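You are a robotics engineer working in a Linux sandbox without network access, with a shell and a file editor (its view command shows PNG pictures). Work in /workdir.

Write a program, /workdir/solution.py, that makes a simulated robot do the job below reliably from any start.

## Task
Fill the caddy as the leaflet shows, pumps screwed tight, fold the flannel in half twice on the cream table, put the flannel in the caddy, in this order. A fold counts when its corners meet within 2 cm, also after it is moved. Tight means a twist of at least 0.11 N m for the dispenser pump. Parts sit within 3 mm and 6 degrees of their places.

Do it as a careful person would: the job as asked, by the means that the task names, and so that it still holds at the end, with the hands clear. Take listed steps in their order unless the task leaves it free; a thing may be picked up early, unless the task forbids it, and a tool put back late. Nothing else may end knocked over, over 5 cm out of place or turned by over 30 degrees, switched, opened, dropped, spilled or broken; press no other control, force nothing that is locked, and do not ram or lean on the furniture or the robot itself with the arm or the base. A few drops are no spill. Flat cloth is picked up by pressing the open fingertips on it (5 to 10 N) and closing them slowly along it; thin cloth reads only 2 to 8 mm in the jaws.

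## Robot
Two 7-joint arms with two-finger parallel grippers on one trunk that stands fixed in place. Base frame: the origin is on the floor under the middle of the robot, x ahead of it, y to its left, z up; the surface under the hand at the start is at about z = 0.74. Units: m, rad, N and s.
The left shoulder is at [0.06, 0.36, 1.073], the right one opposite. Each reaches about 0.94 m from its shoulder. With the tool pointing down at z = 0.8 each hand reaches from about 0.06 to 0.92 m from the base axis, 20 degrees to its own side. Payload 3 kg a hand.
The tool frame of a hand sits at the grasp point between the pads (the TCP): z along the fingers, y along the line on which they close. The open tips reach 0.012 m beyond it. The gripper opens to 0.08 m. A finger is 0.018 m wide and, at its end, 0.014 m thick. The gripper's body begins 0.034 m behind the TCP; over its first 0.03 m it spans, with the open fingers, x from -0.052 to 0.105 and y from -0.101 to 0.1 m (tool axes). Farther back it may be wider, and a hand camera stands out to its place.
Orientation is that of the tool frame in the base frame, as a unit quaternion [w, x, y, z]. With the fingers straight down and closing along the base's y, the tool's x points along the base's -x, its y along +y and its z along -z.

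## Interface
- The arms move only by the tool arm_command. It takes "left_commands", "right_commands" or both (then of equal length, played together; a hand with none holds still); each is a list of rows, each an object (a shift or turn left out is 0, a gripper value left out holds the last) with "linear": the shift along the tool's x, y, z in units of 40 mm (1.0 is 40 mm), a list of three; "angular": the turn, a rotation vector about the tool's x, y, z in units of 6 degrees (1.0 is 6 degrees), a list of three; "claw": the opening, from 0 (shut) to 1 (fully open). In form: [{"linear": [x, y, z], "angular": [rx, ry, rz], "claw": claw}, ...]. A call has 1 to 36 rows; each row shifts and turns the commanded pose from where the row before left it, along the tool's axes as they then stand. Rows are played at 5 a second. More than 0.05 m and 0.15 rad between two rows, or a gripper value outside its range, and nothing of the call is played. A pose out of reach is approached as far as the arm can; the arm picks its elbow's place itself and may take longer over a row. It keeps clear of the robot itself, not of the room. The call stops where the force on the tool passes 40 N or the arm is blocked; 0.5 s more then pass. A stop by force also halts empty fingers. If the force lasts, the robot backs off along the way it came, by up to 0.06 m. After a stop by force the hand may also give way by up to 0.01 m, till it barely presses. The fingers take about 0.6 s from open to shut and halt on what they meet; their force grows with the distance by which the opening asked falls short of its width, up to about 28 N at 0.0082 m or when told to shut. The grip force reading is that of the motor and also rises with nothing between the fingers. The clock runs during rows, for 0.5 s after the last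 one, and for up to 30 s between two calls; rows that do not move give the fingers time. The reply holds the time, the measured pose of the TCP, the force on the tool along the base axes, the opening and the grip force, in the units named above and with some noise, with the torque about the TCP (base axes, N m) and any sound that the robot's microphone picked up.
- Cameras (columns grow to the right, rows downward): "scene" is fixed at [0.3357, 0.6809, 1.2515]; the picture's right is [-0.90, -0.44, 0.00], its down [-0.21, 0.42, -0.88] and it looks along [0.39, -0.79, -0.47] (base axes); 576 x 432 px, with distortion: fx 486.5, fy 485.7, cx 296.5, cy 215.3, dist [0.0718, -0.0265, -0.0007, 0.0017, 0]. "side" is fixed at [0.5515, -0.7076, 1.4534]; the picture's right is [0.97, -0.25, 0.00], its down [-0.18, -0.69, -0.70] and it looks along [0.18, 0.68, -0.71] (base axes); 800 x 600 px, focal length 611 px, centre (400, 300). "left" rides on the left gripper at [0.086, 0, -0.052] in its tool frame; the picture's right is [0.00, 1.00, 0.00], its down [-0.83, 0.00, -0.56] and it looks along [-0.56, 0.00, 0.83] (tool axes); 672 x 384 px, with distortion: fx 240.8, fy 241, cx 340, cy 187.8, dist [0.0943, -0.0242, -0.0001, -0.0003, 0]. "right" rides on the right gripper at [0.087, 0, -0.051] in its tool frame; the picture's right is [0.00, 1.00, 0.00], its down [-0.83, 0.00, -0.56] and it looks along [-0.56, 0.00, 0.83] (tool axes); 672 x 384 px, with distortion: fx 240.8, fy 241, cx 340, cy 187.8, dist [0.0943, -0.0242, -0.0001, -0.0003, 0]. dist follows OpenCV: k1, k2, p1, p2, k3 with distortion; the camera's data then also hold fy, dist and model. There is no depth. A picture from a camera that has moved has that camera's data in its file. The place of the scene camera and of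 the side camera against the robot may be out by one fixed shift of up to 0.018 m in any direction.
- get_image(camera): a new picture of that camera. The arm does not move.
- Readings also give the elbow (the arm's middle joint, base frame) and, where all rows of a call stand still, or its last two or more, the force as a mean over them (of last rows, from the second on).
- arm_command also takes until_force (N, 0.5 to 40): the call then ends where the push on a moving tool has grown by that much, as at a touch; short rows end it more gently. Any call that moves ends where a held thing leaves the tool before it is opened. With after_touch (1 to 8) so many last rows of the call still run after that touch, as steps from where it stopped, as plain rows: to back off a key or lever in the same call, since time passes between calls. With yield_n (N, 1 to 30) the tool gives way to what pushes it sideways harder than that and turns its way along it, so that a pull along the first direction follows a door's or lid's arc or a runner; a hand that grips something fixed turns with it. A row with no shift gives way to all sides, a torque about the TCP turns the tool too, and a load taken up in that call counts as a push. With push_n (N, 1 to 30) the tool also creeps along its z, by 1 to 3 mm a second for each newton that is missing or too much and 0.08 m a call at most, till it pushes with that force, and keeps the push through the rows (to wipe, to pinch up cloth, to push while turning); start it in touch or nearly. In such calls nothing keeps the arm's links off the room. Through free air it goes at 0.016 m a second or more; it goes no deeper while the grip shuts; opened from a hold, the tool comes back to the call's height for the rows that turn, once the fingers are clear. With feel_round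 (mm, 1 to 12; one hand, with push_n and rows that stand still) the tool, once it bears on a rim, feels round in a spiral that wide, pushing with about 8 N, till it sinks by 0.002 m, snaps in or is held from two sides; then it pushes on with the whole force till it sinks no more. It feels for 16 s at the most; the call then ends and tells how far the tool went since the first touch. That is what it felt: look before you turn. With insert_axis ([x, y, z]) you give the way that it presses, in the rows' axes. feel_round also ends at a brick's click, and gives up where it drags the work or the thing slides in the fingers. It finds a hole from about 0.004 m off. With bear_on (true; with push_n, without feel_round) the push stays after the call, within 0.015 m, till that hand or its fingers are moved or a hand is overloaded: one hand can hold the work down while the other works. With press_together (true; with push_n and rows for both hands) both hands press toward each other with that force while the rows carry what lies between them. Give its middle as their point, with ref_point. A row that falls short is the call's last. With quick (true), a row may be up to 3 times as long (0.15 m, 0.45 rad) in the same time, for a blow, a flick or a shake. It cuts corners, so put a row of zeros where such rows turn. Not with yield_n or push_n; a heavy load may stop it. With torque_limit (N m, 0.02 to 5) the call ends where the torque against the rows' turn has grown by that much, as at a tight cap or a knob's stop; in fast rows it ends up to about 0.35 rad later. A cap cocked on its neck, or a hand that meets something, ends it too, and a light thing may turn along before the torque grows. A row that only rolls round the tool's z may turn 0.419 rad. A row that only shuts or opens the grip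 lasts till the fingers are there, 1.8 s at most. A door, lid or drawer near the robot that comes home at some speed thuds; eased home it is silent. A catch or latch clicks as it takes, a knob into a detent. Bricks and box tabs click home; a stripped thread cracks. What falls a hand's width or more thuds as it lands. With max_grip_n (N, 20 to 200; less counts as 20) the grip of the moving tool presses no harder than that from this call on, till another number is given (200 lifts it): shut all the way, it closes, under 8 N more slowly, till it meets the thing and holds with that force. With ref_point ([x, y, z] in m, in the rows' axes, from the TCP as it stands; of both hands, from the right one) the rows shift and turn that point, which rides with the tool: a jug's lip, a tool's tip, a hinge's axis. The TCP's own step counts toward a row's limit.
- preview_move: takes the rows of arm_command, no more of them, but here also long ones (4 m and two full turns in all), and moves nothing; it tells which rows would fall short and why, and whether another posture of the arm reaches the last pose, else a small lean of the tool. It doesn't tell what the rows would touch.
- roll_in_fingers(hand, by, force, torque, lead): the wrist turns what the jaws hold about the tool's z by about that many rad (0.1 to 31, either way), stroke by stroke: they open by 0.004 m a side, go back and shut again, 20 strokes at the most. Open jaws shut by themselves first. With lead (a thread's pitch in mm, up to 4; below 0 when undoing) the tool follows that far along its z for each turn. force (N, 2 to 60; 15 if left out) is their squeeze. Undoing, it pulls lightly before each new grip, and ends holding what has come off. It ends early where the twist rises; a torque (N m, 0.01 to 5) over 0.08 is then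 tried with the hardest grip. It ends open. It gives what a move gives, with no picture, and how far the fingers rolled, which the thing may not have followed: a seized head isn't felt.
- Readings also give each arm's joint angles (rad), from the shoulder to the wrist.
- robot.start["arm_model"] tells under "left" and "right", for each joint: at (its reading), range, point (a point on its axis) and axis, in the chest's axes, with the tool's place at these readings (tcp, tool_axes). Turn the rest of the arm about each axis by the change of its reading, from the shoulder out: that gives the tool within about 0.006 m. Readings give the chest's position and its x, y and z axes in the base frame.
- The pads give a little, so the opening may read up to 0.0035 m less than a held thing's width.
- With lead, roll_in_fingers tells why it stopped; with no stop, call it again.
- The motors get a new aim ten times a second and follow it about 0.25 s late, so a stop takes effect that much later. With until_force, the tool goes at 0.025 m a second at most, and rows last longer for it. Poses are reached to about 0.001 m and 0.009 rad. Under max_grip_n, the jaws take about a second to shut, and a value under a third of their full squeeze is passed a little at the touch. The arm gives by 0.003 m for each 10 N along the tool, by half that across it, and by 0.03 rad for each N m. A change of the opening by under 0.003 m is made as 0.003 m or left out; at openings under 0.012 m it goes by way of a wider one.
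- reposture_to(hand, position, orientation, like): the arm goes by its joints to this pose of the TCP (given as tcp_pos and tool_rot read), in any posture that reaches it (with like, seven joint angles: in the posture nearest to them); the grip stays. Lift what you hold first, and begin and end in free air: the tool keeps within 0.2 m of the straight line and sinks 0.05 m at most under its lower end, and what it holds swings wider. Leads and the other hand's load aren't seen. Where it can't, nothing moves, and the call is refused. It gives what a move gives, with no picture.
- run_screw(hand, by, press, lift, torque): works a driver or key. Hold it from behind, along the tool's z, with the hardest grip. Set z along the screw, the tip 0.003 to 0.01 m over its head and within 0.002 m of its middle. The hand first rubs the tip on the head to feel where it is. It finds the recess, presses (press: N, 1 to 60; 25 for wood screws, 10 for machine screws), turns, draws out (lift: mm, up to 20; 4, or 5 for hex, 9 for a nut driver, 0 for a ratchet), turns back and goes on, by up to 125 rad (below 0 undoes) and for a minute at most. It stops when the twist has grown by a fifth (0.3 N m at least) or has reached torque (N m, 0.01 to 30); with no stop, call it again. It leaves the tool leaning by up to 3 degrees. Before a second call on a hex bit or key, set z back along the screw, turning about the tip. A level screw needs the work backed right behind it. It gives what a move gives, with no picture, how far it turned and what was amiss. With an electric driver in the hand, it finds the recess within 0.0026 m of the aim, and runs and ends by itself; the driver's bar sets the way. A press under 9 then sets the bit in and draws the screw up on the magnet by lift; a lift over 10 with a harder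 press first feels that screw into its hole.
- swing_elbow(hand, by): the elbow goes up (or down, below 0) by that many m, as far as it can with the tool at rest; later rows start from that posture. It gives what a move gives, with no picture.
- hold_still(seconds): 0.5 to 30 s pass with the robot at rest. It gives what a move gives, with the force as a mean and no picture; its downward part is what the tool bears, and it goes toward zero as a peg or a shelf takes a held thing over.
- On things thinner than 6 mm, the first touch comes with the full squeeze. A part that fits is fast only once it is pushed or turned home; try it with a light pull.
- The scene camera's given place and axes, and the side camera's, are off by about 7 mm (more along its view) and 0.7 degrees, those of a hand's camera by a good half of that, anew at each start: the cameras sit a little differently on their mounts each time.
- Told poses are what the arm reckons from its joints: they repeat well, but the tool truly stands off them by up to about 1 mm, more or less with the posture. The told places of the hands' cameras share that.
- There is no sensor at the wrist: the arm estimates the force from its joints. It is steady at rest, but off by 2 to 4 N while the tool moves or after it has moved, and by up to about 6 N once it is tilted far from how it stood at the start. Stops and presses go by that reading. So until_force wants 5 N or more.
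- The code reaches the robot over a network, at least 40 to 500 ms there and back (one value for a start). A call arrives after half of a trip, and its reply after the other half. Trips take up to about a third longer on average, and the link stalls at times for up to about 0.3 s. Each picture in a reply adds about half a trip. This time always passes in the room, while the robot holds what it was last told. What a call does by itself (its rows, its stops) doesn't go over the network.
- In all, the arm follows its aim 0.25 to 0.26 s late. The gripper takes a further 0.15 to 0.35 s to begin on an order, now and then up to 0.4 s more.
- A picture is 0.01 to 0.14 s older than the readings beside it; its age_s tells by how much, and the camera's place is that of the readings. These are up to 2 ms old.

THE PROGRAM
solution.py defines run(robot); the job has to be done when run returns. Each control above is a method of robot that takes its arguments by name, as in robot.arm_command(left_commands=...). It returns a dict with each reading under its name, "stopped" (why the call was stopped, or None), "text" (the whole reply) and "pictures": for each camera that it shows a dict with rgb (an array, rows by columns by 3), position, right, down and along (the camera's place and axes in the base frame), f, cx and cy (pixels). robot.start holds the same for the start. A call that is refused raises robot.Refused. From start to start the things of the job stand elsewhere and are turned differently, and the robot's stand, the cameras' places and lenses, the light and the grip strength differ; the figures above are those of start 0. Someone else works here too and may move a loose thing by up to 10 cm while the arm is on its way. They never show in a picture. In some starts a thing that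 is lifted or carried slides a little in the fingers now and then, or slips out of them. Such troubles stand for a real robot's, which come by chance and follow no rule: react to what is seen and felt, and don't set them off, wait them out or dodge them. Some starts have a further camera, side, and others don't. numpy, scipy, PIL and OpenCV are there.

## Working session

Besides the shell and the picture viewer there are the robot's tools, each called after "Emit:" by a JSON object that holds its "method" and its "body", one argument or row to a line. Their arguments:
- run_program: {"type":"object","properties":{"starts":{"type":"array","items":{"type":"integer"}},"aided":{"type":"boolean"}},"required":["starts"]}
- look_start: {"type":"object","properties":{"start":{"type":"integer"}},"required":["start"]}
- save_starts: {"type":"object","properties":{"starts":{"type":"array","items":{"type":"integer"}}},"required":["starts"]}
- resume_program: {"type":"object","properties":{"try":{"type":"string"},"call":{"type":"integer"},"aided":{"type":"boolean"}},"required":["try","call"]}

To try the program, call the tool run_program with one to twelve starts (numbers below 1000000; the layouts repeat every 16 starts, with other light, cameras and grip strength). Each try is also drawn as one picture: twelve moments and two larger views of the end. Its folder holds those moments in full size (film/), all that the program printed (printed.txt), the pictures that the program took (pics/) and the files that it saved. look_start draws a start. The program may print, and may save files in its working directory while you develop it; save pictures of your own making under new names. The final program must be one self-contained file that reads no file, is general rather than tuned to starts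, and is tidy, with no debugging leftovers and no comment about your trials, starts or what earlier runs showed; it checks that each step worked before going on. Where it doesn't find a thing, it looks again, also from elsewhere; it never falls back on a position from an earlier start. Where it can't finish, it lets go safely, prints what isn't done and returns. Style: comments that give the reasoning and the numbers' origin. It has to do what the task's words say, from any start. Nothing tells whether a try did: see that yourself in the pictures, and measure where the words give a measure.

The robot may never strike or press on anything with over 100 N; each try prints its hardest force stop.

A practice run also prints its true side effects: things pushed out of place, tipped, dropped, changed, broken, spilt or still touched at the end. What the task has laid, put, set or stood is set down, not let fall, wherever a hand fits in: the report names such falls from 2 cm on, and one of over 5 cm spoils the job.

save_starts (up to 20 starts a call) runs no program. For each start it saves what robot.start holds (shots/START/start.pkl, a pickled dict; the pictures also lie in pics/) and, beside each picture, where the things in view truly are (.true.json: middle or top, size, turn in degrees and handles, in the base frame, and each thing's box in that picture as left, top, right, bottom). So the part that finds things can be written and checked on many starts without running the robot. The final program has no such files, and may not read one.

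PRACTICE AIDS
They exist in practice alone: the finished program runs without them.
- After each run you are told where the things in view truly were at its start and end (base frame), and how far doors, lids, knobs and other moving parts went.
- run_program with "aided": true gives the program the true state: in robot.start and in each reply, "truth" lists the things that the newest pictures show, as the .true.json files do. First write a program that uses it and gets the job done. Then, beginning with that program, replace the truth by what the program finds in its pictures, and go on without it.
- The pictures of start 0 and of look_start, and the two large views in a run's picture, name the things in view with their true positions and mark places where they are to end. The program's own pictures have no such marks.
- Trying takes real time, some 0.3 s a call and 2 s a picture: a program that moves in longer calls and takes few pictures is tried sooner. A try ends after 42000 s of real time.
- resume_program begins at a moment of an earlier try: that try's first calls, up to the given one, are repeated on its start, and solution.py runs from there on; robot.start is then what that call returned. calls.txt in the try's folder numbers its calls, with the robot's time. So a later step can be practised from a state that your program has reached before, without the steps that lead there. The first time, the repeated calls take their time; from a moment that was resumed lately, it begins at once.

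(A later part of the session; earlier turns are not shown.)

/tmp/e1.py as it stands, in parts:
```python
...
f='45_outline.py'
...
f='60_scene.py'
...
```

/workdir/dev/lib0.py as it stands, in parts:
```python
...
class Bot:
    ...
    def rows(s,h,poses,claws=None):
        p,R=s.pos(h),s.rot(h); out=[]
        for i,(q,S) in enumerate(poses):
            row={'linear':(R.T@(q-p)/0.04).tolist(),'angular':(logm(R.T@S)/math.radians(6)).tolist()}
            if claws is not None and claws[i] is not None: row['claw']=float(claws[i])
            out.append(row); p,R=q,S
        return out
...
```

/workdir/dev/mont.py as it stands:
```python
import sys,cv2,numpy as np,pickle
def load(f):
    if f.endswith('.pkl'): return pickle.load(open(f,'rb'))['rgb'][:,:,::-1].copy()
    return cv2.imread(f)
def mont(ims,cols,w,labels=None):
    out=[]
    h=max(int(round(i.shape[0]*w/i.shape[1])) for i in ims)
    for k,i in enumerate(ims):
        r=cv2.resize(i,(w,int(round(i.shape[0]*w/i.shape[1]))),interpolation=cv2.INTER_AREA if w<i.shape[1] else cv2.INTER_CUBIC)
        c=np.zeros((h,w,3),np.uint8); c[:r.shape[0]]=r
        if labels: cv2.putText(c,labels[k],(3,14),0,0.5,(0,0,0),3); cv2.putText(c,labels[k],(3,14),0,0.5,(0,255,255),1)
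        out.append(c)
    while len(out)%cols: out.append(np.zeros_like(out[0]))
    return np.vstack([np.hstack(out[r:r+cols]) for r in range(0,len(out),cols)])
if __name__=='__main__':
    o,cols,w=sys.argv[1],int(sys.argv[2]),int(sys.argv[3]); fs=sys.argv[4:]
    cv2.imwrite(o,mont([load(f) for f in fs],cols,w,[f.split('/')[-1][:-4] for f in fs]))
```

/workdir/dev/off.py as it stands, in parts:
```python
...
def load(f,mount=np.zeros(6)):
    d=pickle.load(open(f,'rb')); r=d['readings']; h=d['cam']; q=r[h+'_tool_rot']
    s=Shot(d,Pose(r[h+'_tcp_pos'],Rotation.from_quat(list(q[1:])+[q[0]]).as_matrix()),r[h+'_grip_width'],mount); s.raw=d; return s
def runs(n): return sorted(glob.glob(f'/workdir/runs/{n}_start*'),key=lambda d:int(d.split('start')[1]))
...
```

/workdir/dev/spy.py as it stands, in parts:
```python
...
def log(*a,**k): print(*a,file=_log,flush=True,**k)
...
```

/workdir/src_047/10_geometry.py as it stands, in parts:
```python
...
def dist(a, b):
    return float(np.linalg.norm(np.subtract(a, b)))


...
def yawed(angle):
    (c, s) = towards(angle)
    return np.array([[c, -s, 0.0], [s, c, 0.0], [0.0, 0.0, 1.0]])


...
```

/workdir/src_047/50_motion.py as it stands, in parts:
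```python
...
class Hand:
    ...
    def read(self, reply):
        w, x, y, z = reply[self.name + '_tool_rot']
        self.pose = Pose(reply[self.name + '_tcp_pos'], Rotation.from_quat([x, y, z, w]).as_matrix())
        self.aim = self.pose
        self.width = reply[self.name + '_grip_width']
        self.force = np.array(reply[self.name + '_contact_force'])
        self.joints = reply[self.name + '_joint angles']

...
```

```bash
cd /workdir; cat src/70_filling.py
```

```text
# ---------------------------------------------------------------------------------------------
# Filling the caddy
# ---------------------------------------------------------------------------------------------
LEAD = 0.003                                      # the thread's pitch
THREAD = (LOOSE - TIGHT) / LEAD * 2 * math.pi     # rad: three whole turns, so the spout ends as it began
TWIST = 0.16                                      # N m: well over the 0.11 asked for; 0.2 may turn the whole caddy
PAST_SPOUT = 0.07                                 # an opening that clears the spout, whichever way it points
# Where a part lands on a rim, it is tried again so far beside (in the hand's axes).
PROBES = np.array([(0, 0), (0, 0), (2, 0), (-2, 0), (0, 2), (0, -2), (3.5, 0), (-3.5, 0)]) / 1000

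Load = collections.namedtuple('Load', 'thing held width origin')


def misfit(thing, place):
    """How far a thing is from a place: (m, degrees)."""
    return (dist(thing.middle, place.points(thing.body.middle)),
            min(thing.pose.angle_to(pose) for pose in alike(thing.body, place)))


class Filling:
    """The leaflet's steps, done by the right hand."""

    def __init__(self, arms, scene):
        self.arms, self.scene, self.hand = arms, scene, scene.hand
        self.planner = Planner(scene)
        self.carried = None       # the Load in the hand
        self.doubts = set()       # things to be located again after a trouble
        self.pockets = {scene.soap: 0.0, scene.wash: -POCKET_Y, scene.lotion: POCKET_Y}

    def pocket(self, part):
        return self.scene.caddy.pose @ Pose.standing(POCKET_X, self.pockets[part], 0.0, FLOOR)

    def neck(self, bottle, height):
        """A pump's place on a bottle. The leaflet has the spouts toward the caddy's front."""
        return Pose(bottle.pose.points(UP * height), self.scene.caddy.pose.R)

    def check(self, *things):
        """One look: these things must be where they were thought to be, and no other one gone."""
        scene, shot = self.scene, self.hand.look()
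        before = [thing.pose for thing in things]
        gone = [thing for thing, pose in zip(things, before)
                if not scene.confirm(thing, [shot]) or misfit(thing, pose)[0] > 0.008]
        for thing, pose in zip(things, before) if gone else ():
            thing.pose = pose
        gone += [thing for thing in scene.missing(shot) if not self.carried or thing is not self.carried.thing]
        if gone:
            self.doubts.update(gone)
            raise Trouble(f'the {gone[0].body.name} is not where it was')
        return shot

    def descend(self, pose, force):
        """Go down slowly, stopping at a touch. One stop may be the force estimate's own noise."""
        for _ in range(2):
            if self.hand.move(pose, speed=0.025, settle=1, until_force=force):
                return True
            if self.hand.pose.p[2] - pose.p[2] < 0.008:
                break
        return False

    def grasp(self, thing, held, opening, width):
        """Close the fingers on a thing so that it has the pose `held` in the hand."""
        hand = self.hand
        hand.travel((thing.pose @ held.inverse()).shifted(UP * HOVER), opening)
        self.check(thing)
        self.doubts.add(thing)
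        pose = thing.pose @ held.inverse()
        if not self.descend(pose, 8):
            self.doubts.update(self.scene.loose())
            raise Trouble(f'the hand met something on its way to the {thing.body.name}')
        hand.grip(0.0)
        if abs(hand.width - width) > 0.0045:
            hand.grip(opening)
            raise Trouble(f'the fingers missed the {thing.body.name}')
        # The pads centre the thing and square it; the hand's own small miss stays in the other two axes.
        return held.shifted(hand.pose.local(pose.p) * [1, 0, 1])

    def follow(self, arrived=True):
        """After a move with something in the hand: is it still there, and where is it now?"""
        thing = self.carried.thing
        thing.pose = self.hand.pose @ self.carried.held
        if self.hand.width < self.carried.width - 0.007 or 'left the tool' in (self.arms.stopped or ''):
            self.release(resting(thing.body, thing.pose.R, thing.middle[:2], TABLE))
            self.doubts.update(self.scene.loose())
            raise Trouble(f'the {thing.body.name} slipped out of the fingers')
        self.arms.insist(arrived)

    def refit_in_hand(self, shot, any_way):
        """Follow a slide in the fingers. One picture can't well tell sinking from other shifts, so
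        only sinking is looked for unless `any_way`; under 2.5 mm is within the fit's own error."""
        thing, held = self.carried[:2]
        fits = []
        for frame, ways, bonus in [(None, (2,), 0.2)] + [(self.hand.pose, IN_JAWS, 0.0)] * any_way:
            for sunk in (0.0, 0.006, 0.012):
                pose, share = align(thing.body, thing.pose.shifted(-UP * sunk), [shot], self.scene.known(thing),
                                    frame, ways, reaches=(10, 6, 4, 2.5))
                fits += [(share + bonus - 5 * sunk, pose)] * (share > 0.45)
        pose = max(fits, key=lambda fit: fit[0], default=(0, thing.pose))[1]
        if np.abs(pose.points(thing.body.corners) - thing.pose.points(thing.body.corners)).max() > 0.0025:
            seen = self.hand.pose.inverse() @ pose
            self.carried = self.carried._replace(held=seen.shifted([0.0, held.p[1] - seen.p[1], 0.0]))
            self.follow()

    def move_to(self, thing, plan, place, bases, depth):
        """Carry a thing to place(), which depends on the things `bases`, and lower it `depth` into there."""
        hand = self.hand
        variant = place().inverse() @ plan.goal
        self.carried = Load(thing, self.grasp(thing, plan.held, plan.opening, plan.width), plan.width, thing.pose)

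        def hand_pose(above):
            return (place() @ variant @ self.carried.held.inverse()).shifted(UP * above)

        route = self.planner.carry(thing, self.carried.held, hand.pose, hand_pose(depth + 0.014))
        self.follow(hand.move(route[0], speed=0.08))
        self.follow(hand.move(*route[1:], speed=0.14, turn=6, settle=2))
        for count, probe in enumerate(PROBES):
            self.refit_in_hand(self.check(*bases), any_way=count > 0)
            aside = at(towards(hand.pose.yaw) * probe[0] + towards(hand.pose.yaw + 90) * probe[1], 0.0)
            self.follow(hand.move(hand_pose(depth + 0.01).shifted(aside), speed=0.04, turn=3, settle=1))
            self.descend(hand_pose(-0.005).shifted(aside), 6)
            self.follow()
            if hand.pose.p[2] - hand_pose(0.0).p[2] < 0.009:
                return
            self.follow(hand.move(hand_pose(depth + 0.014), speed=0.06, settle=2))
        raise Trouble(f'the {thing.body.name} does not go into its place')

    def release(self, pose):
        """Let go of the load, which is taken to stand at this pose."""
        self.hand.grip(self.carried.width + 0.01)
        self.carried.thing.pose, self.carried = pose, None

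    def set_back(self):
        """Stand what is in the hand, if anything, where it came from."""
        if self.carried:
            thing, held, _, origin = self.carried
            pose = origin @ held.inverse()
            try:
                self.hand.move(*self.planner.carry(thing, held, self.hand.pose, pose.shifted(UP * 0.012)), speed=0.08)
                self.descend(pose.shifted(-UP * 0.004), 6)
            finally:
                self.release(origin)

    def recover(self):
        self.set_back()
        for thing in sorted(self.doubts, key=self.scene.things.index):
            self.scene.relocate(thing)
            self.doubts.remove(thing)

    def slide(self, grip, poses):
        """Slide the caddy over the table by one of its walls. Tells whether it was then seen at the end."""
        scene, hand = self.scene, self.hand
        self.grasp(scene.caddy, grip.inverse(), WALL_OPENING, 0.007)
        hand.move(*[(pose @ grip).raised_to(hand.pose.p[2]) for pose in poses], speed=0.07, turn=3, settle=1)
        reached = hand.pose @ grip.inverse()
        scene.shift_caddy(Pose.standing(*reached.xy, reached.yaw))
        hand.grip(WALL_OPENING)
        self.recover()
        return dist(scene.caddy.pose.p, poses[-1].p) < 0.008 and scene.caddy.pose.angle_to(poses[-1]) < 4

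    def bring_within_reach(self, part, works):
        """Slide the caddy to where works() holds and this part's pocket is in upright reach; if it
        can be, the pockets that take pumps too. Tells whether there was such a place."""
        scene, start = self.scene, self.scene.caddy.pose

        def beyond(pose):
            return np.array([max(dist(pose.points([POCKET_X, y, 0.0])[:2], self.hand.shoulder[:2]) - UPRIGHT_REACH, 0.0)
                             for y in (self.pockets[part], -POCKET_Y, POCKET_Y)])

        def penalty(pose):
            over = beyond(pose)
            return over @ [20, 3, 3] + NEW_GRIP * over.any() if over[0] < 0.6 * beyond(start)[0] else math.inf

        for legs in itertools.islice(SlideSearch(scene).routes(penalty), 12 if beyond(start)[0] else 0):
            scene.shift_caddy(legs[-1][1][-1])
            good = works()
            scene.shift_caddy(start)
            if good:
                all(self.slide(*leg) for leg in legs)
                return True
        return False

    def drag(self, thing):
        """Draw a fallen thing out from where the fingers can't get round it. Tells whether there was a way."""
        stroke = None if thing.upright else self.planner.drag(thing)
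        if stroke:
            self.hand.travel(stroke[0].shifted(UP * HOVER), 0.0)
            self.check(thing)
            self.doubts.update((self.scene.caddy, thing))
            self.descend(stroke[0].shifted(-UP * 0.008), 6)
            self.hand.move(stroke[1].raised_to(self.hand.pose.p[2]), speed=0.04, push_n=7)
            self.recover()
        return stroke is not None

    def set_aside(self, thing):
        """Move a loose part to a free spot, where it can be taken from any side, or at least toward that."""
        plan = self.planner.set_aside(thing)
        if plan:
            self.move_to(thing, plan, lambda: plan.goal, [], 0.0)
            self.release(plan.goal)
            self.recover()
        return plan is not None or self.drag(thing)

    def plan(self, thing, place, part):
        """A way to bring a thing to place(), which is over the pocket of `part`, with the fingers
        nearly upright; for that the caddy is brought nearer. Failing that the fingers lean more, or
        the thing itself or its neighbours are set aside. A pump taken so is gripped anew on its bottle."""
        def upright():
            return thing.upright and self.planner.transfer(thing, alike(thing.body, place()), 20 * (thing.body is not PUMP))

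        def leaning():
            if thing.body is PUMP:
                return self.planner.transfer(thing, [place().turned(yaw) for yaw in range(0, 360, 30)], 60)
            return self.planner.transfer(thing, alike(thing.body, place()), 40)

        movable = sorted((other for other in self.scene.loose() if other in self.pockets or not other.upright),
                         key=lambda other: dist(other.middle, thing.middle))
        for _ in range(8):
            plan = upright()
            if not plan and (self.bring_within_reach(part, upright) or self.bring_within_reach(part, leaning)):
                continue
            plan = plan or leaning()
            if plan:
                return plan
            moved = next(filter(self.set_aside, movable), None)
            if moved is None:
                break
            movable = [other for other in movable if other is not moved or not other.upright]
        raise Trouble(f'the {thing.body.name} cannot be taken where it is')

    def look_over(self, thing, place, *bases):
        """Lift the hand off a thing, and tell how far that is from place()."""
        self.hand.travel(self.hand.overhead(self.hand.pose))
        self.check(*bases, thing)
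        return misfit(thing, place())

    def put_in(self, part):
        def place():
            return self.pocket(part)

        for _ in range(3):
            if not part.upright:
                self.set_aside(part)
        off, turned = misfit(part, place())
        if off > 0.004 or turned > 8:
            self.move_to(part, self.plan(part, place, part), place, [self.scene.caddy], RIM - FLOOR)
            self.release(place())
            off, turned = self.look_over(part, place, self.scene.caddy)
        # The pocket's play is within the 3 mm and 6 degrees allowed; the rest is the look's own error.
        if off > 0.004 or turned > 8:
            raise Trouble(f'the {part.body.name} does not sit in its pocket')
        self.scene.load.append(part)
        self.doubts.clear()

    def screw(self, by, **options):
        """Roll the pump so far (rad), or till it is tight or off; one call lasts a minute at most.
        Returns how far that was, and whether the twist ended it."""
        rolled = 0.0
        for _ in range(3):
            reply = self.arms.call('roll_in_fingers', hand=self.hand.name, by=math.copysign(abs(by) - rolled, by),
                                   force=15, lead=math.copysign(LEAD * 1000, by), **options)
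            rolled += abs(reply['fingers rolled'])
            if self.arms.stopped or rolled > abs(by) - 0.5:
                break
        self.hand.grip(PAST_SPOUT)
        return rolled, 'twist' in (reply.get('stopped') or '')

    def straddle(self, pump, bottle):
        """Bring the open fingers round the collar of a pump that is on its bottle, square on the neck.
        It isn't lifted again, since its thread may have caught; the first strokes centre it."""
        def pose(above):
            height = np.clip(bottle.pose.local(pump.pose.p)[2], TIGHT, LOOSE) + PUMP.grips[0] + above
            outward = self.hand.outward(bottle.middle)
            return Pose(bottle.pose.points(UP * height), tool(outward + wrap(pump.pose.yaw + 90 - outward, 180)))

        for _ in range(3):
            if not self.hand.reaches(pose(HOVER)):
                self.bring_within_reach(bottle, lambda: True)
        self.hand.travel(pose(HOVER), PAST_SPOUT)
        self.check(self.scene.caddy, bottle)
        if not self.descend(pose(0.0), 8):
            self.doubts.update((self.scene.caddy, pump))
            raise Trouble('the hand met something on its way to the pump')

    def seen_down(self, pump, bottle):
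        """Lift the hand and look whether the pump has run down its thread; None if that can't be told."""
        self.hand.travel(self.hand.overhead(self.hand.pose))
        shot = retried(lambda: self.check(self.scene.caddy, bottle), self.recover, 2)
        starts = [self.neck(bottle, height).turned(yaw) for height in (TIGHT, LOOSE) for yaw in range(0, 360, 30)]
        if not self.scene.best_fit(pump, starts, [shot], [ON_THREAD]):
            return None
        return bottle.pose.local(pump.pose.p)[2] < (TIGHT + LOOSE) / 2

    def fit_pump(self, bottle):
        scene, hand = self.scene, self.hand
        pump = min((pump for pump in scene.pumps if pump not in scene.load),
                   key=lambda pump: (pump.pose.R[2, 2] < 0.9, dist(pump.middle, bottle.middle)))

        def place():
            return self.neck(bottle, LOOSE)

        if misfit(pump, place())[0] > 0.02:
            self.move_to(pump, self.plan(pump, place, bottle), place, [scene.caddy, bottle], TUBE)
            # The wrist rolls about its own axis, so it must stand square on the neck.
            if dist(hand.pose.p, place().points(UP * PUMP.grips[0])) > 0.0025 or tilt_of(hand.pose) > 2:
                self.release(Pose(place().p, pump.pose.R))
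        if not self.carried:
            self.straddle(pump, bottle)
        self.carried = None
        rolled, tight = self.screw(THREAD + 9, torque=TWIST)
        pump.pose = self.neck(bottle, TIGHT if tight else LOOSE)
        down = self.seen_down(pump, bottle)
        if not tight:
            raise Trouble('the pump did not come tight')
        if not (down or rolled > THREAD - 3):
            self.straddle(pump, bottle)
            self.screw(-THREAD)
            pump.pose = place()
            raise Trouble('the pump stuck on its thread')
        scene.load.append(pump)
        self.doubts.clear()

    def park(self, pockets, most_y, weight):
        """Slide the caddy till these pockets lie to the right of most_y, unless it stands well enough.
        If it can be, it stays well within the 5 cm and 30 degrees allowed, with its tray in upright reach."""
        home = self.scene.home

        def penalty(pose):
            intrusion = max(pose.points([POCKET_X, y, 0.0])[1] for y in pockets) - most_y
            beyond = dist(pose.points([TRAY_X, 0.0, 0.0])[:2], self.hand.shoulder[:2]) - UPRIGHT_REACH
            off, turned = dist(pose.p, home.p), pose.angle_to(home)
            return (np.maximum([intrusion, beyond, off - 0.03], 0.0) @ [weight, 12, 10]
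                    + 3 * off + turned / 150 + (off > 0.04 or turned > 18))

        for _ in range(4):
            if all(self.slide(*leg) for leg in next(SlideSearch(self.scene).routes(penalty))):
                break

    def make_room(self):
        """The flannel's right corners come to y = 0. The hand there needs 0.13 m beside them, a bottle 0.035 m."""
        self.park((-POCKET_Y, POCKET_Y), -0.165, 300)

    def put_back(self):
        """The folded flannel is taken farther left, and only the near bottle can be in the way of that."""
        self.park((-POCKET_Y,), -0.11, 15)
        caddy, home = self.scene.caddy.pose, self.scene.home
        if dist(caddy.p, home.p) > 0.048 or caddy.angle_to(home) > 28:
            print('The caddy could not be slid all the way back.')
```

Emit:
{"method": "run_program", "body": {
  "starts": [300,301,302,303,304,305,306,307,308,309,310,311],
  "aided": true
}}

```text
start 300: the program ran to its end; ended at 646 s after 242 calls; force stops 0; side effects: none; picture: runs/048_start300/film.png
truly, at the start (base frame, m): caddy middle [0.841, -0.214, 0.755], turned -118.0 degrees; hand wash bottle middle [0.636, -0.197, 0.789], turned -74.0 degrees; hand lotion bottle middle [0.634, -0.278, 0.789], turned -70.0 degrees; soap bar middle [0.641, -0.035, 0.771], turned 1.0 degrees; dispenser pump middle [0.688, -0.47, 0.805], turned -65.0 degrees; dispenser pump middle [0.714, -0.524, 0.805], turned -65.0 degrees; flannel middle [0.765, 0.273, 0.761], its own corners [[0.864, 0.296, 0.744], [0.808, 0.173, 0.743], [0.818, 0.22, 0.769], [0.692, 0.39, 0.743]], 31% lying open; cream table top [0.915, -0.02, 0.74], turned -90.0 degrees; caddy top [0.827, -0.242, 0.746], turned -118.0 degrees; pump holder middle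 [0.707, -0.494, 0.777], turned -65.0 degrees
truly, at the end (base frame, m): caddy middle [0.817, -0.226, 0.755], turned -106.0 degrees; hand wash bottle middle [0.778, -0.114, 0.795], turned -16.0 degrees; hand lotion bottle middle [0.908, -0.151, 0.795], turned -106.0 degrees; soap bar middle [0.843, -0.132, 0.777], turned -106.0 degrees; dispenser pump middle [0.901, -0.149, 0.822], turned -105.0 degrees; dispenser pump middle [0.77, -0.113, 0.822], turned -96.0 degrees; flannel middle [0.8, -0.253, 0.759], its own corners [[0.723, -0.298, 0.77], [0.724, -0.301, 0.761], [0.719, -0.297, 0.754], [0.72, -0.291, 0.749]], 26% lying open; cream table top [0.915, -0.02, 0.74], turned -90.0 degrees; caddy top [0.808, -0.255, 0.746], turned -106.0 degrees; pump holder middle [0.707, -0.494, 0.777], turned -65.0 degrees
[(6, 6), 11] 3272 645.6

start 301: the program ran to its end; ended at 654 s after 230 calls; force stops 0; side effects: none; picture: runs/048_start301/film.png
truly, at the start (base frame, m): caddy middle [0.829, -0.294, 0.755], turned -82.0 degrees; hand wash bottle middle [0.643, -0.196, 0.789], turned -90.0 degrees; hand lotion bottle middle [0.628, -0.305, 0.789], turned -67.0 degrees; soap bar middle [0.726, -0.001, 0.771], turned 16.0 degrees; dispenser pump middle [0.636, -0.395, 0.805], turned -72.0 degrees; dispenser pump middle [0.655, -0.452, 0.805], turned -72.0 degrees; flannel middle [0.765, 0.273, 0.761], its own corners [[0.864, 0.296, 0.744], [0.808, 0.173, 0.743], [0.818, 0.22, 0.769], [0.692, 0.39, 0.743]], 31% lying open; cream table top [0.915, -0.02, 0.74], turned -90.0 degrees; caddy top [0.833, -0.325, 0.746], turned -82.0 degrees; pump holder middle [0.652, -0.421, 0.777], turned -72.0 degrees
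truly, at the end (base frame, m): caddy middle [0.803, -0.29, 0.755], turned -73.0 degrees; hand wash bottle middle [0.71, -0.218, 0.795], turned -73.0 degrees; hand lotion bottle middle [0.838, -0.178, 0.795], turned 17.0 degrees; soap bar middle [0.774, -0.198, 0.777], turned -73.0 degrees; dispenser pump middle [0.831, -0.18, 0.822], turned -72.0 degrees; dispenser pump middle [0.703, -0.219, 0.822], turned -78.0 degrees; flannel middle [0.812, -0.327, 0.76], its own corners [[0.754, -0.402, 0.765], [0.771, -0.401, 0.761], [0.772, -0.407, 0.754], [0.769, -0.405, 0.749]], 27% lying open; cream table top [0.915, -0.02, 0.74], turned -90.0 degrees; caddy top [0.812, -0.32, 0.746], turned -73.0 degrees; pump holder middle [0.652, -0.421, 0.777], turned -72.0 degrees
[(11, 10), 19] 3377 654.0

start 302: the program ran to its end; ended at 619 s after 219 calls; force stops 0; side effects: none; picture: runs/048_start302/film.png
truly, at the start (base frame, m): caddy middle [0.838, -0.345, 0.755], turned -111.0 degrees; hand wash bottle middle [0.703, -0.111, 0.789], turned -72.0 degrees; hand lotion bottle middle [0.608, -0.301, 0.789], turned -120.0 degrees; soap bar middle [0.622, -0.224, 0.771], turned 29.0 degrees; dispenser pump middle [0.603, -0.381, 0.805], turned -93.0 degrees; dispenser pump middle [0.599, -0.441, 0.805], turned -93.0 degrees; flannel middle [0.765, 0.273, 0.761], its own corners [[0.864, 0.296, 0.744], [0.808, 0.173, 0.743], [0.818, 0.22, 0.769], [0.692, 0.39, 0.743]], 31% lying open; cream table top [0.915, -0.02, 0.74], turned -90.0 degrees; caddy top [0.828, -0.374, 0.746], turned -111.0 degrees; pump holder middle [0.608, -0.411, 0.777], turned -93.0 degrees
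truly, at the end (base frame, m): caddy middle [0.841, -0.353, 0.755], turned -112.0 degrees; hand wash bottle middle [0.813, -0.239, 0.795], turned -112.0 degrees; hand lotion bottle middle [0.94, -0.291, 0.795], turned 68.0 degrees; soap bar middle [0.876, -0.264, 0.777], turned -112.0 degrees; dispenser pump middle [0.934, -0.288, 0.822], turned -110.0 degrees; dispenser pump middle [0.806, -0.237, 0.822], turned -109.0 degrees; flannel middle [0.817, -0.385, 0.759], its own corners [[0.724, -0.408, 0.764], [0.736, -0.418, 0.762], [0.733, -0.422, 0.755], [0.734, -0.419, 0.749]], 27% lying open; cream table top [0.915, -0.02, 0.74], turned -90.0 degrees; caddy top [0.829, -0.382, 0.746], turned -112.0 degrees; pump holder middle [0.608, -0.411, 0.777], turned -93.0 degrees
[(12, 11), 17] 3260 618.8

start 303: the program ran to its end; ended at 744 s after 270 calls; force stops 0; side effects: none; picture: runs/048_start303/film.png
truly, at the start (base frame, m): caddy middle [0.847, -0.291, 0.755], turned -93.0 degrees; hand wash bottle middle [0.724, -0.109, 0.789], turned -74.0 degrees; hand lotion bottle middle [0.659, -0.299, 0.789], turned -98.0 degrees; soap bar middle [0.721, -0.028, 0.771], turned -17.0 degrees; dispenser pump middle [0.646, -0.384, 0.805], turned -74.0 degrees; dispenser pump middle [0.663, -0.442, 0.805], turned -74.0 degrees; flannel middle [0.765, 0.273, 0.761], its own corners [[0.864, 0.296, 0.744], [0.808, 0.173, 0.743], [0.818, 0.22, 0.769], [0.692, 0.39, 0.743]], 31% lying open; cream table top [0.915, -0.02, 0.74], turned -90.0 degrees; caddy top [0.845, -0.322, 0.746], turned -93.0 degrees
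truly, at the end (base frame, m): caddy middle [0.833, -0.281, 0.755], turned -93.0 degrees; hand wash bottle middle [0.771, -0.181, 0.795], turned -93.0 degrees; hand lotion bottle middle [0.905, -0.188, 0.795], turned -3.0 degrees; soap bar middle [0.838, -0.184, 0.777], turned -93.0 degrees; dispenser pump middle [0.898, -0.188, 0.822], turned -91.0 degrees; dispenser pump middle [0.764, -0.181, 0.822], turned -88.0 degrees; flannel middle [0.829, -0.311, 0.76], its own corners [[0.748, -0.349, 0.767], [0.755, -0.352, 0.761], [0.753, -0.363, 0.755], [0.741, -0.357, 0.749]], 27% lying open; cream table top [0.915, -0.02, 0.74], turned -90.0 degrees; caddy top [0.831, -0.312, 0.746], turned -93.0 degrees; pump holder middle [0.661, -0.411, 0.777], turned -74.0 degrees
Trying again: the caddy is not where it was
[(11, 13), 15] 4105 744.3

start 304: the program ran to its end; ended at 658 s after 262 calls; force stops 0; side effects: none; picture: runs/048_start304/film.png
truly, at the start (base frame, m): caddy middle [0.823, -0.261, 0.755], turned -95.0 degrees; hand wash bottle middle [0.597, -0.214, 0.789], turned -89.0 degrees; hand lotion bottle middle [0.65, -0.313, 0.789], turned -86.0 degrees; soap bar middle [0.634, -0.119, 0.771], turned -3.0 degrees; dispenser pump middle [0.64, -0.386, 0.805], turned -90.0 degrees; dispenser pump middle [0.641, -0.446, 0.805], turned -90.0 degrees; flannel middle [0.765, 0.273, 0.761], its own corners [[0.864, 0.296, 0.744], [0.808, 0.173, 0.743], [0.818, 0.22, 0.769], [0.692, 0.39, 0.743]], 31% lying open; cream table top [0.915, -0.02, 0.74], turned -90.0 degrees; caddy top [0.82, -0.292, 0.746], turned -95.0 degrees; pump holder middle [0.648, -0.416, 0.777], turned -90.0 degrees
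truly, at the end (base frame, m): caddy middle [0.796, -0.271, 0.755], turned -86.0 degrees; hand wash bottle middle [0.722, -0.179, 0.795], turned -86.0 degrees; hand lotion bottle middle [0.855, -0.169, 0.795], turned 4.0 degrees; soap bar middle [0.789, -0.174, 0.777], turned -86.0 degrees; dispenser pump middle [0.848, -0.169, 0.822], turned -86.0 degrees; dispenser pump middle [0.715, -0.18, 0.822], turned -82.0 degrees; flannel middle [0.792, -0.299, 0.76], its own corners [[0.728, -0.365, 0.767], [0.735, -0.365, 0.761], [0.737, -0.371, 0.754], [0.729, -0.365, 0.749]], 26% lying open; cream table top [0.915, -0.02, 0.74], turned -90.0 degrees; caddy top [0.798, -0.302, 0.746], turned -86.0 degrees; pump holder middle [0.648, -0.416, 0.777], turned -90.0 degrees
Trying again: the caddy is not where it was
Trying again: the hand lotion is not where it was
[(11, 12), 11] 3201 657.7

start 305: the program ran to its end; ended at 844 s after 343 calls; force stops 0; side effects: none; picture: runs/048_start305/film.png
truly, at the start (base frame, m): caddy middle [0.837, -0.288, 0.755], turned -62.0 degrees; hand wash bottle middle [0.614, -0.2, 0.789], turned -79.0 degrees; hand lotion bottle middle [0.643, -0.324, 0.789], turned -70.0 degrees; soap bar middle [0.639, -0.087, 0.771], turned 14.0 degrees; dispenser pump middle [0.629, -0.403, 0.805], turned -101.0 degrees; dispenser pump middle [0.618, -0.462, 0.805], turned -101.0 degrees; flannel middle [0.765, 0.273, 0.761], its own corners [[0.864, 0.296, 0.744], [0.808, 0.173, 0.743], [0.818, 0.22, 0.769], [0.692, 0.39, 0.743]], 31% lying open; cream table top [0.915, -0.02, 0.74], turned -90.0 degrees; caddy top [0.851, -0.316, 0.746], turned -62.0 degrees; pump holder middle [0.63, -0.434, 0.777], turned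 -101.0 degrees
truly, at the end (base frame, m): caddy middle [0.815, -0.29, 0.755], turned -63.0 degrees; hand wash bottle middle [0.711, -0.233, 0.795], turned -63.0 degrees; hand lotion bottle middle [0.833, -0.173, 0.795], turned 26.0 degrees; soap bar middle [0.772, -0.203, 0.777], turned 117.0 degrees; dispenser pump middle [0.827, -0.177, 0.822], turned -55.0 degrees; dispenser pump middle [0.706, -0.237, 0.822], turned -55.0 degrees; flannel middle [0.824, -0.322, 0.76], its own corners [[0.79, -0.41, 0.769], [0.8, -0.407, 0.761], [0.791, -0.407, 0.755], [0.789, -0.405, 0.749]], 27% lying open; cream table top [0.915, -0.02, 0.74], turned -90.0 degrees; caddy top [0.829, -0.317, 0.746], turned -63.0 degrees; pump holder middle [0.63, -0.434, 0.777], turned -101.0 degrees
Trying again: the hand lotion slipped out of the fingers
Trying again: the hand lotion is not where it was
[(9, 10), 11] 4460 843.5

start 306: the program ran to its end; ended at 747 s after 293 calls; force stops 0; side effects: none; picture: runs/048_start306/film.png
truly, at the start (base frame, m): caddy middle [0.829, -0.226, 0.755], turned -111.0 degrees; hand wash bottle middle [0.649, -0.221, 0.789], turned -93.0 degrees; hand lotion bottle middle [0.616, -0.29, 0.789], turned -80.0 degrees; soap bar middle [0.667, -0.001, 0.771], turned 22.0 degrees; dispenser pump middle [0.657, -0.442, 0.805], turned -111.0 degrees; dispenser pump middle [0.636, -0.498, 0.805], turned -111.0 degrees; flannel middle [0.765, 0.273, 0.761], its own corners [[0.864, 0.297, 0.744], [0.808, 0.173, 0.743], [0.818, 0.22, 0.769], [0.692, 0.39, 0.743]], 31% lying open; cream table top [0.915, -0.02, 0.74], turned -90.0 degrees; caddy top [0.818, -0.255, 0.746], turned -111.0 degrees; pump holder middle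 [0.653, -0.473, 0.777], turned -111.0 degrees
truly, at the end (base frame, m): caddy middle [0.815, -0.224, 0.755], turned -105.0 degrees; hand wash bottle middle [0.776, -0.113, 0.795], turned -16.0 degrees; hand lotion bottle middle [0.906, -0.148, 0.795], turned -105.0 degrees; soap bar middle [0.84, -0.13, 0.777], turned 75.0 degrees; dispenser pump middle [0.899, -0.146, 0.822], turned -107.0 degrees; dispenser pump middle [0.769, -0.111, 0.822], turned -103.0 degrees; flannel middle [0.795, -0.255, 0.759], its own corners [[0.714, -0.297, 0.772], [0.718, -0.301, 0.761], [0.714, -0.302, 0.754], [0.714, -0.294, 0.749]], 26% lying open; cream table top [0.915, -0.02, 0.74], turned -90.0 degrees; caddy top [0.807, -0.254, 0.746], turned -105.0 degrees; pump holder middle [0.653, -0.473, 0.777], turned -111.0 degrees
Trying again: the hand wash slipped out of the fingers
Trying again: the caddy is not where it was
Trying again: the hand lotion is not where it was
[(5, 11), 8] 3650 747.0

start 307: the program ran to its end; ended at 1030 s after 436 calls; force stops 0; side effects: none; picture: runs/048_start307/film.png
truly, at the start (base frame, m): caddy middle [0.831, -0.213, 0.755], turned -93.0 degrees; hand wash bottle middle [0.656, -0.208, 0.789], turned -117.0 degrees; hand lotion bottle middle [0.664, -0.309, 0.789], turned -105.0 degrees; soap bar middle [0.654, -0.003, 0.771], turned 16.0 degrees; dispenser pump middle [0.674, -0.45, 0.805], turned -122.0 degrees; dispenser pump middle [0.642, -0.501, 0.805], turned -122.0 degrees; flannel middle [0.765, 0.273, 0.761], its own corners [[0.864, 0.296, 0.744], [0.808, 0.173, 0.743], [0.818, 0.22, 0.769], [0.692, 0.39, 0.743]], 31% lying open; cream table top [0.915, -0.02, 0.74], turned -90.0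 degrees; caddy top [0.829, -0.244, 0.746], turned -93.0 degrees; pump holder middle [0.664, -0.479, 0.777], turned -122.0 degrees
truly, at the end (base frame, m): caddy middle [0.824, -0.232, 0.755], turned -92.0 degrees; hand wash bottle middle [0.759, -0.134, 0.795], turned 178.0 degrees; hand lotion bottle middle [0.895, -0.139, 0.795], turned -92.0 degrees; soap bar middle [0.827, -0.136, 0.777], turned -92.0 degrees; dispenser pump middle [0.888, -0.139, 0.822], turned -90.0 degrees; dispenser pump middle [0.752, -0.134, 0.822], turned -84.0 degrees; flannel middle [0.82, -0.27, 0.759], its own corners [[0.756, -0.326, 0.755], [0.739, -0.323, 0.749], [0.745, -0.326, 0.765], [0.754, -0.332, 0.763]], 28% lying open; cream table top [0.915, -0.02, 0.74], turned -90.0 degrees; caddy top [0.823, -0.263, 0.746], turned -92.0 degrees; pump holder middle [0.664, -0.479, 0.777], turned -122.0 degrees
Folding anew: the flannel's corners lie 17 mm apart.
Folding anew: the flannel's corners lie 17 mm apart.
Trying again: the flannel does not come to lie neatly
[(18, 17), (17, 17), (6, 7), 17] 6732 1030.4

start 308: the program ran to its end; ended at 692 s after 241 calls; force stops 1, the hardest at 40 N; side effects: none; picture: runs/048_start308/film.png
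truly, at the start (base frame, m): caddy middle [0.851, -0.329, 0.755], turned -92.0 degrees; hand wash bottle middle [0.633, -0.181, 0.789], turned -79.0 degrees; hand lotion bottle middle [0.636, -0.295, 0.789], turned -102.0 degrees; soap bar middle [0.705, -0.157, 0.771], turned 8.0 degrees; dispenser pump middle [0.639, -0.427, 0.805], turned -108.0 degrees; dispenser pump middle [0.62, -0.484, 0.805], turned -108.0 degrees; flannel middle [0.765, 0.273, 0.761], its own corners [[0.864, 0.296, 0.744], [0.808, 0.173, 0.743], [0.818, 0.22, 0.769], [0.692, 0.39, 0.743]], 31% lying open; cream table top [0.915, -0.02, 0.74], turned -90.0 degrees; caddy top [0.85, -0.36, 0.746], turned -92.0 degrees; pump holder middle [0.636, -0.457, 0.777], turned -108.0 degrees
truly, at the end (base frame, m): caddy middle [0.832, -0.309, 0.755], turned -82.0 degrees; hand wash bottle middle [0.751, -0.223, 0.795], turned -82.0 degrees; hand lotion bottle middle [0.886, -0.204, 0.795], turned -172.0 degrees; soap bar middle [0.819, -0.213, 0.777], turned -82.0 degrees; dispenser pump middle [0.879, -0.205, 0.822], turned -82.0 degrees; dispenser pump middle [0.744, -0.225, 0.822], turned -76.0 degrees; flannel middle [0.824, -0.342, 0.761], its own corners [[0.767, -0.415, 0.769], [0.774, -0.419, 0.759], [0.764, -0.407, 0.755], [0.764, -0.405, 0.749]], 26% lying open; cream table top [0.915, -0.02, 0.74], turned -90.0 degrees; caddy top [0.836, -0.34, 0.746], turned -82.0 degrees; pump holder middle [0.636, -0.457, 0.777], turned -108.0 degrees
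[(14, 13), 17] 3508 691.8

start 309: the program ran to its end; ended at 654 s after 242 calls; force stops 0; side effects: none; picture: runs/048_start309/film.png
truly, at the start (base frame, m): caddy middle [0.816, -0.211, 0.755], turned -87.0 degrees; hand wash bottle middle [0.613, -0.192, 0.789], turned -92.0 degrees; hand lotion bottle middle [0.647, -0.305, 0.789], turned -75.0 degrees; soap bar middle [0.597, -0.13, 0.771], turned 3.0 degrees; dispenser pump middle [0.677, -0.401, 0.805], turned -122.0 degrees; dispenser pump middle [0.645, -0.451, 0.805], turned -122.0 degrees; flannel middle [0.765, 0.273, 0.761], its own corners [[0.864, 0.296, 0.744], [0.808, 0.173, 0.743], [0.818, 0.22, 0.769], [0.692, 0.39, 0.743]], 31% lying open; cream table top [0.915, -0.02, 0.74], turned -90.0 degrees; caddy top [0.818, -0.242, 0.746], turned -87.0 degrees; pump holder middle [0.667, -0.43, 0.777], turned -122.0 degrees
truly, at the end (base frame, m): caddy middle [0.819, -0.233, 0.755], turned -98.0 degrees; hand wash bottle middle [0.764, -0.127, 0.795], turned -98.0 degrees; hand lotion bottle middle [0.9, -0.148, 0.795], turned -9.0 degrees; soap bar middle [0.833, -0.138, 0.777], turned 82.0 degrees; dispenser pump middle [0.893, -0.147, 0.822], turned -94.0 degrees; dispenser pump middle [0.757, -0.127, 0.822], turned -93.0 degrees; flannel middle [0.808, -0.263, 0.76], its own corners [[0.729, -0.307, 0.768], [0.738, -0.312, 0.762], [0.735, -0.318, 0.754], [0.728, -0.311, 0.751]], 26% lying open; cream table top [0.915, -0.02, 0.74], turned -90.0 degrees; caddy top [0.815, -0.263, 0.746], turned -98.0 degrees; pump holder middle [0.667, -0.43, 0.777], turned -122.0 degrees
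[(13, 15), 13] 3376 653.8

start 310: the program ran to its end; ended at 1645 s after 650 calls; force stops 0; side effects: none; picture: runs/048_start310/film.png
truly, at the start (base frame, m): caddy middle [0.826, -0.237, 0.755], turned -108.0 degrees; hand wash bottle middle [0.612, -0.203, 0.789], turned -68.0 degrees; hand lotion bottle middle [0.608, -0.318, 0.789], turned -85.0 degrees; soap bar middle [0.604, -0.095, 0.771], turned 28.0 degrees; dispenser pump middle [0.72, -0.471, 0.805], turned -97.0 degrees; dispenser pump middle [0.713, -0.531, 0.805], turned -97.0 degrees; flannel middle [0.765, 0.273, 0.761], its own corners [[0.864, 0.296, 0.744], [0.808, 0.173, 0.743], [0.818, 0.22, 0.769], [0.692, 0.39, 0.743]], 31% lying open; cream table top [0.915, -0.02, 0.74], turned -90.0 degrees; caddy top [0.816, -0.267, 0.746], turned -108.0 degrees; pump holder middle [0.723, -0.502, 0.777], turned -97.0 degrees
truly, at the end (base frame, m): caddy middle [0.822, -0.276, 0.755], turned -99.0 degrees; hand wash bottle middle [0.768, -0.169, 0.795], turned -99.0 degrees; hand lotion bottle middle [0.903, -0.19, 0.795], turned -99.0 degrees; soap bar middle [0.836, -0.18, 0.777], turned 81.0 degrees; dispenser pump middle [0.896, -0.19, 0.822], turned -89.0 degrees; dispenser pump middle [0.761, -0.168, 0.822], turned -99.0 degrees; flannel middle [0.815, -0.305, 0.76], its own corners [[0.739, -0.357, 0.755], [0.742, -0.347, 0.763], [0.735, -0.343, 0.768], [0.73, -0.351, 0.749]], 27% lying open; cream table top [0.915, -0.02, 0.74], turned -90.0 degrees; caddy top [0.817, -0.306, 0.746], turned -99.0 degrees; pump holder middle [0.723, -0.502, 0.777], turned -97.0 degrees
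Folding anew: the flannel's corners lie 17 mm apart.
Trying again: the flannel does not come to lie neatly
Folding anew: the flannel's corners lie 21 mm apart.
Trying again: the flannel is not between the fingers
Folding anew: the flannel's corners lie 21 mm apart.
Folding anew: the flannel's corners lie 21 mm apart.
[(15, 17), (20, 21), (19, 21), (20, 21), (11, 15), 15] 10975 1645.3

start 311: the program ran to its end; ended at 696 s after 229 calls; force stops 0; side effects: none; picture: runs/048_start311/film.png
truly, at the start (base frame, m): caddy middle [0.822, -0.213, 0.755], turned -98.0 degrees; hand wash bottle middle [0.655, -0.182, 0.789], turned -87.0 degrees; hand lotion bottle middle [0.608, -0.307, 0.789], turned -91.0 degrees; soap bar middle [0.636, -0.024, 0.771], turned 32.0 degrees; dispenser pump middle [0.629, -0.403, 0.805], turned -98.0 degrees; dispenser pump middle [0.621, -0.462, 0.805], turned -98.0 degrees; flannel middle [0.765, 0.273, 0.761], its own corners [[0.864, 0.296, 0.744], [0.808, 0.173, 0.743], [0.818, 0.22, 0.769], [0.692, 0.39, 0.743]], 31% lying open; cream table top [0.915, -0.02, 0.74], turned -90.0 degrees; caddy top [0.817, -0.244, 0.746], turned -98.0 degrees; pump holder middle [0.632, -0.433, 0.777], turned -98.0 degrees
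truly, at the end (base frame, m): caddy middle [0.819, -0.213, 0.755], turned -97.0 degrees; hand wash bottle middle [0.764, -0.109, 0.795], turned -97.0 degrees; hand lotion bottle middle [0.897, -0.126, 0.795], turned -7.0 degrees; soap bar middle [0.83, -0.118, 0.777], turned 83.0 degrees; dispenser pump middle [0.89, -0.126, 0.822], turned -91.0 degrees; dispenser pump middle [0.757, -0.109, 0.822], turned -90.0 degrees; flannel middle [0.806, -0.248, 0.759], its own corners [[0.728, -0.299, 0.77], [0.739, -0.306, 0.765], [0.729, -0.3, 0.754], [0.728, -0.293, 0.749]], 27% lying open; cream table top [0.915, -0.02, 0.74], turned -90.0 degrees; caddy top [0.815, -0.244, 0.746], turned -97.0 degrees; pump holder middle [0.632, -0.433, 0.777], turned -98.0 degrees
[(9, 14), 17] 3433 696.0
```

```bash
cd /workdir; cat > /tmp/t16.py <<'E'
from off import *
import re
A=[]
for b in sys.argv[1:]:
  for d in runs(b):
    L=open(d+'/log.txt').read(); a=None; rows=[]
    F=lambda c,yaw=0:np.round((c[:3,:2]-c[3,:2])@yawed(yaw)[:2,:2]*1000).ravel()
    G=lambda f:1000*max(dist(p[:2],q[:2]) for p in f for q in f)
    for t,m in re.findall(r'^(over1|fold|end) cloth (\[\[.*\]\])',L,re.M):
        c=np.array(eval(m))
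        if t=='over1': a=c
        elif t=='fold':
            o=np.argsort(-c[:,2]); f=c[o]; x=a[o]
            rows.append('%3s %s L%4d%4d R%4d%4d |'%(d[23:],''.join(map(str,o)),*np.round((x[1]-x[0])[:2]*1000),*np.round((x[2]-x[3])[:2]*1000))+'%4d%4d  %4d%4d  %4d%4d'%tuple(F(f))+' z%3d x%.3f gap%3.0f'%(1000*(f[0,2]-f[3,2]),f[3,0],G(f)))
        else:
            t=[x for x in pickle.load(open(sorted(glob.glob(d+'/shot_*'))[-1],'rb'))['readings']['truth'] if x['name']=='caddy'][0]
            rows[-1]+=' | end%4d%4d  %4d%4d  %4d%4d'%tuple(F(c[o],t['yaw']+90))+' gap%3.0f lean %s'%(G(c),re.findall(r'DONE clamp (\d+)',L)[-1])
    print('\n'.join(rows))
E
./py /tmp/t16.py 047 048
```

```text
288 0123 L   1 -25 R   0   3 |  -3   4     1   1    -1   1 z 22 x0.605 gap  5 | end   5   5    10   0     5  -3 gap 10 lean 20
289 0123 L   0 -25 R  -2   2 |  -3   0    -2  -1    -2   2 z 25 x0.599 gap  3 | end  -3  -2     2  -6     0  -3 gap  6 lean 20
290 0123 L   3 -24 R  -5   3 |  -4   2     6  -6    -6   1 z 24 x0.603 gap 14
290 3210 L  10 -22 R  18   0 |  -4  14    14   3    18  -1 z 12 x0.559 gap 27
290 2301 L   3 -37 R  -2   8 | -13  13     2   4    -4   7 z 21 x0.608 gap 18
290 1230 L   3 -34 R   3   9 | -12  28     1  24     2   9 z 17 x0.578 gap 30 | end   5   9    24   3    18  -8 gap 24 lean 20
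291 0123 L   2 -24 R  -3   1 |  -5  -2     1  -6    -4   0 z 19 x0.607 gap  8 | end  -2  -3     6 -11     0  -6 gap 12 lean 20
292 0123 L   0 -23 R  -3   4 |  -4   1    -1  -9    -3   1 z 23 x0.606 gap 10 | end  -5   3     4 -10     0  -1 gap 16 lean 20
293 0123 L   1 -24 R  -1   4 |  -5   8     2   6    -2   2 z 23 x0.596 gap  9 | end  -1   3     8   2     0  -3 gap  9 lean 20
294 0123 L   1 -25 R  -3   4 |  -4   5     0  -4    -4   3 z 20 x0.601 gap 10 | end  -2   8    10  -7     5   0 gap 19 lean 20
295 0123 L  -1 -24 R  -4   3 |  -3   2     0  -4    -5   2 z 22 x0.607 gap  8 | end   5   2     8 -10     1  -4 gap 13 lean 20
296 0123 L   2 -22 R  -6   4 |  -5   1    -1  -1    -7   3 z 20 x0.609 gap  8 | end   3  -3    10  -8     0  -3 gap 13 lean 20
297 0123 L  -1 -23 R  -6   2 |  -6   1    -4 -11    -7   0 z 20 x0.607 gap 12 | end  -4   5     1 -12    -2  -4 gap 18 lean 20
298 0123 L  -1 -29 R  -4   5 |  -3   0     1   0    -4   3 z 21 x0.606 gap  6 | end   0   0     6  -2    -1  -2 gap  7 lean 20
299 0123 L   2 -25 R  -6   7 |  -3   2     4  -2    -6   3 z 20 x0.599 gap 11
299 0132 L -22  27 R   3   5 |  16   0    -6  10     2   6 z 18 x0.584 gap 24
299 2301 L  -1 -29 R   3   4 |  -6   6     2   0     1   2 z 19 x0.602 gap 10 | end  -9   6     5  -3     2  -2 gap 16 lean 20
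300 0123 L  -2 -25 R  -3   0 |  -1  -5     1  -6    -3  -2 z 23 x0.607 gap  6 | end   5  -6     7  -9     1  -6 gap 11 lean 20
301 0123 L   4 -24 R  -3   4 |  -7   8    -1   6    -2   2 z 21 x0.601 gap 11 | end -13   7     3   3     2  -3 gap 19 lean 12
302 0123 L  -1 -26 R   1   2 |  -8   9    -1   6    -1   0 z 21 x0.601 gap 12 | end -13   6     1   2     0  -3 gap 17 lean 20
303 0123 L  -1 -29 R   2   0 |  -5   8     0   8     2  -1 z 17 x0.604 gap 11 | end   7   8    14   6    12  -5 gap 15 lean 20
304 0123 L  -3 -26 R   1   1 |  -8   5    -3   6     1  -1 z 21 x0.601 gap 11 | end  -1   0     6   0     8  -7 gap 11 lean 20
305 0123 L   4 -22 R  -3   5 |  -9   1    -1  -1    -4   2 z 20 x0.601 gap  9 | end  -1  -5     9  -7     1  -3 gap 11 lean 20
306 0123 L   0 -24 R  -2   2 |  -2   2     1  -2    -3  -1 z 25 x0.600 gap  5 | end   1  -3     6  -6     2  -8 gap  8 lean 20
307 0123 L -11 -24 R  -6   3 |   4   8   -13   2    -7   2 z 30 x0.607 gap 18
307 1032 L   5 -26 R   0   7 |  -7  16     2   6     1   6 z 20 x0.590 gap 17
307 2301 L   2 -27 R   7   2 |   0  -1     4  -4     6   1 z 20 x0.592 gap  6 | end   6  -3    15  -8    17  -2 gap 17 lean 20
308 0123 L  -1 -23 R  -3   2 |  -2 -11     1 -14    -4  -2 z 20 x0.610 gap 14 | end   2 -10     8 -15     0  -2 gap 17 lean 20
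309 0123 L   3 -26 R   4  -1 |  -6   7     0   3     3  -3 z 21 x0.598 gap 13 | end   0   4    10   0     8  -6 gap 13 lean 20
310 0123 L -12 -26 R   1   0 |  -2   6    -9   9     1  -2 z 24 x0.597 gap 15
310 1230 L   2 -29 R  -2   5 |  -9  18    -1  11    -2   4 z 18 x0.584 gap 20
310 2103 L  -1 -29 R   9   2 |  -6  15     2  14     6   0 z 20 x0.587 gap 19
310 3012 L  -6 -35 R   3   3 |  -8  14    -3  20     4   3 z 18 x0.582 gap 20
310 2103 L  -3 -31 R   6   2 |  -2   9     8   7     5   0 z 20 x0.581 gap 11 | end   4   9    11   6    10  -5 gap 15 lean 20
311 0123 L   2 -24 R  -1   0 |  -2  -4     4  -8    -1  -3 z 23 x0.605 gap  9 | end   1  -6    13 -12     2  -7 gap 17 lean 20
```

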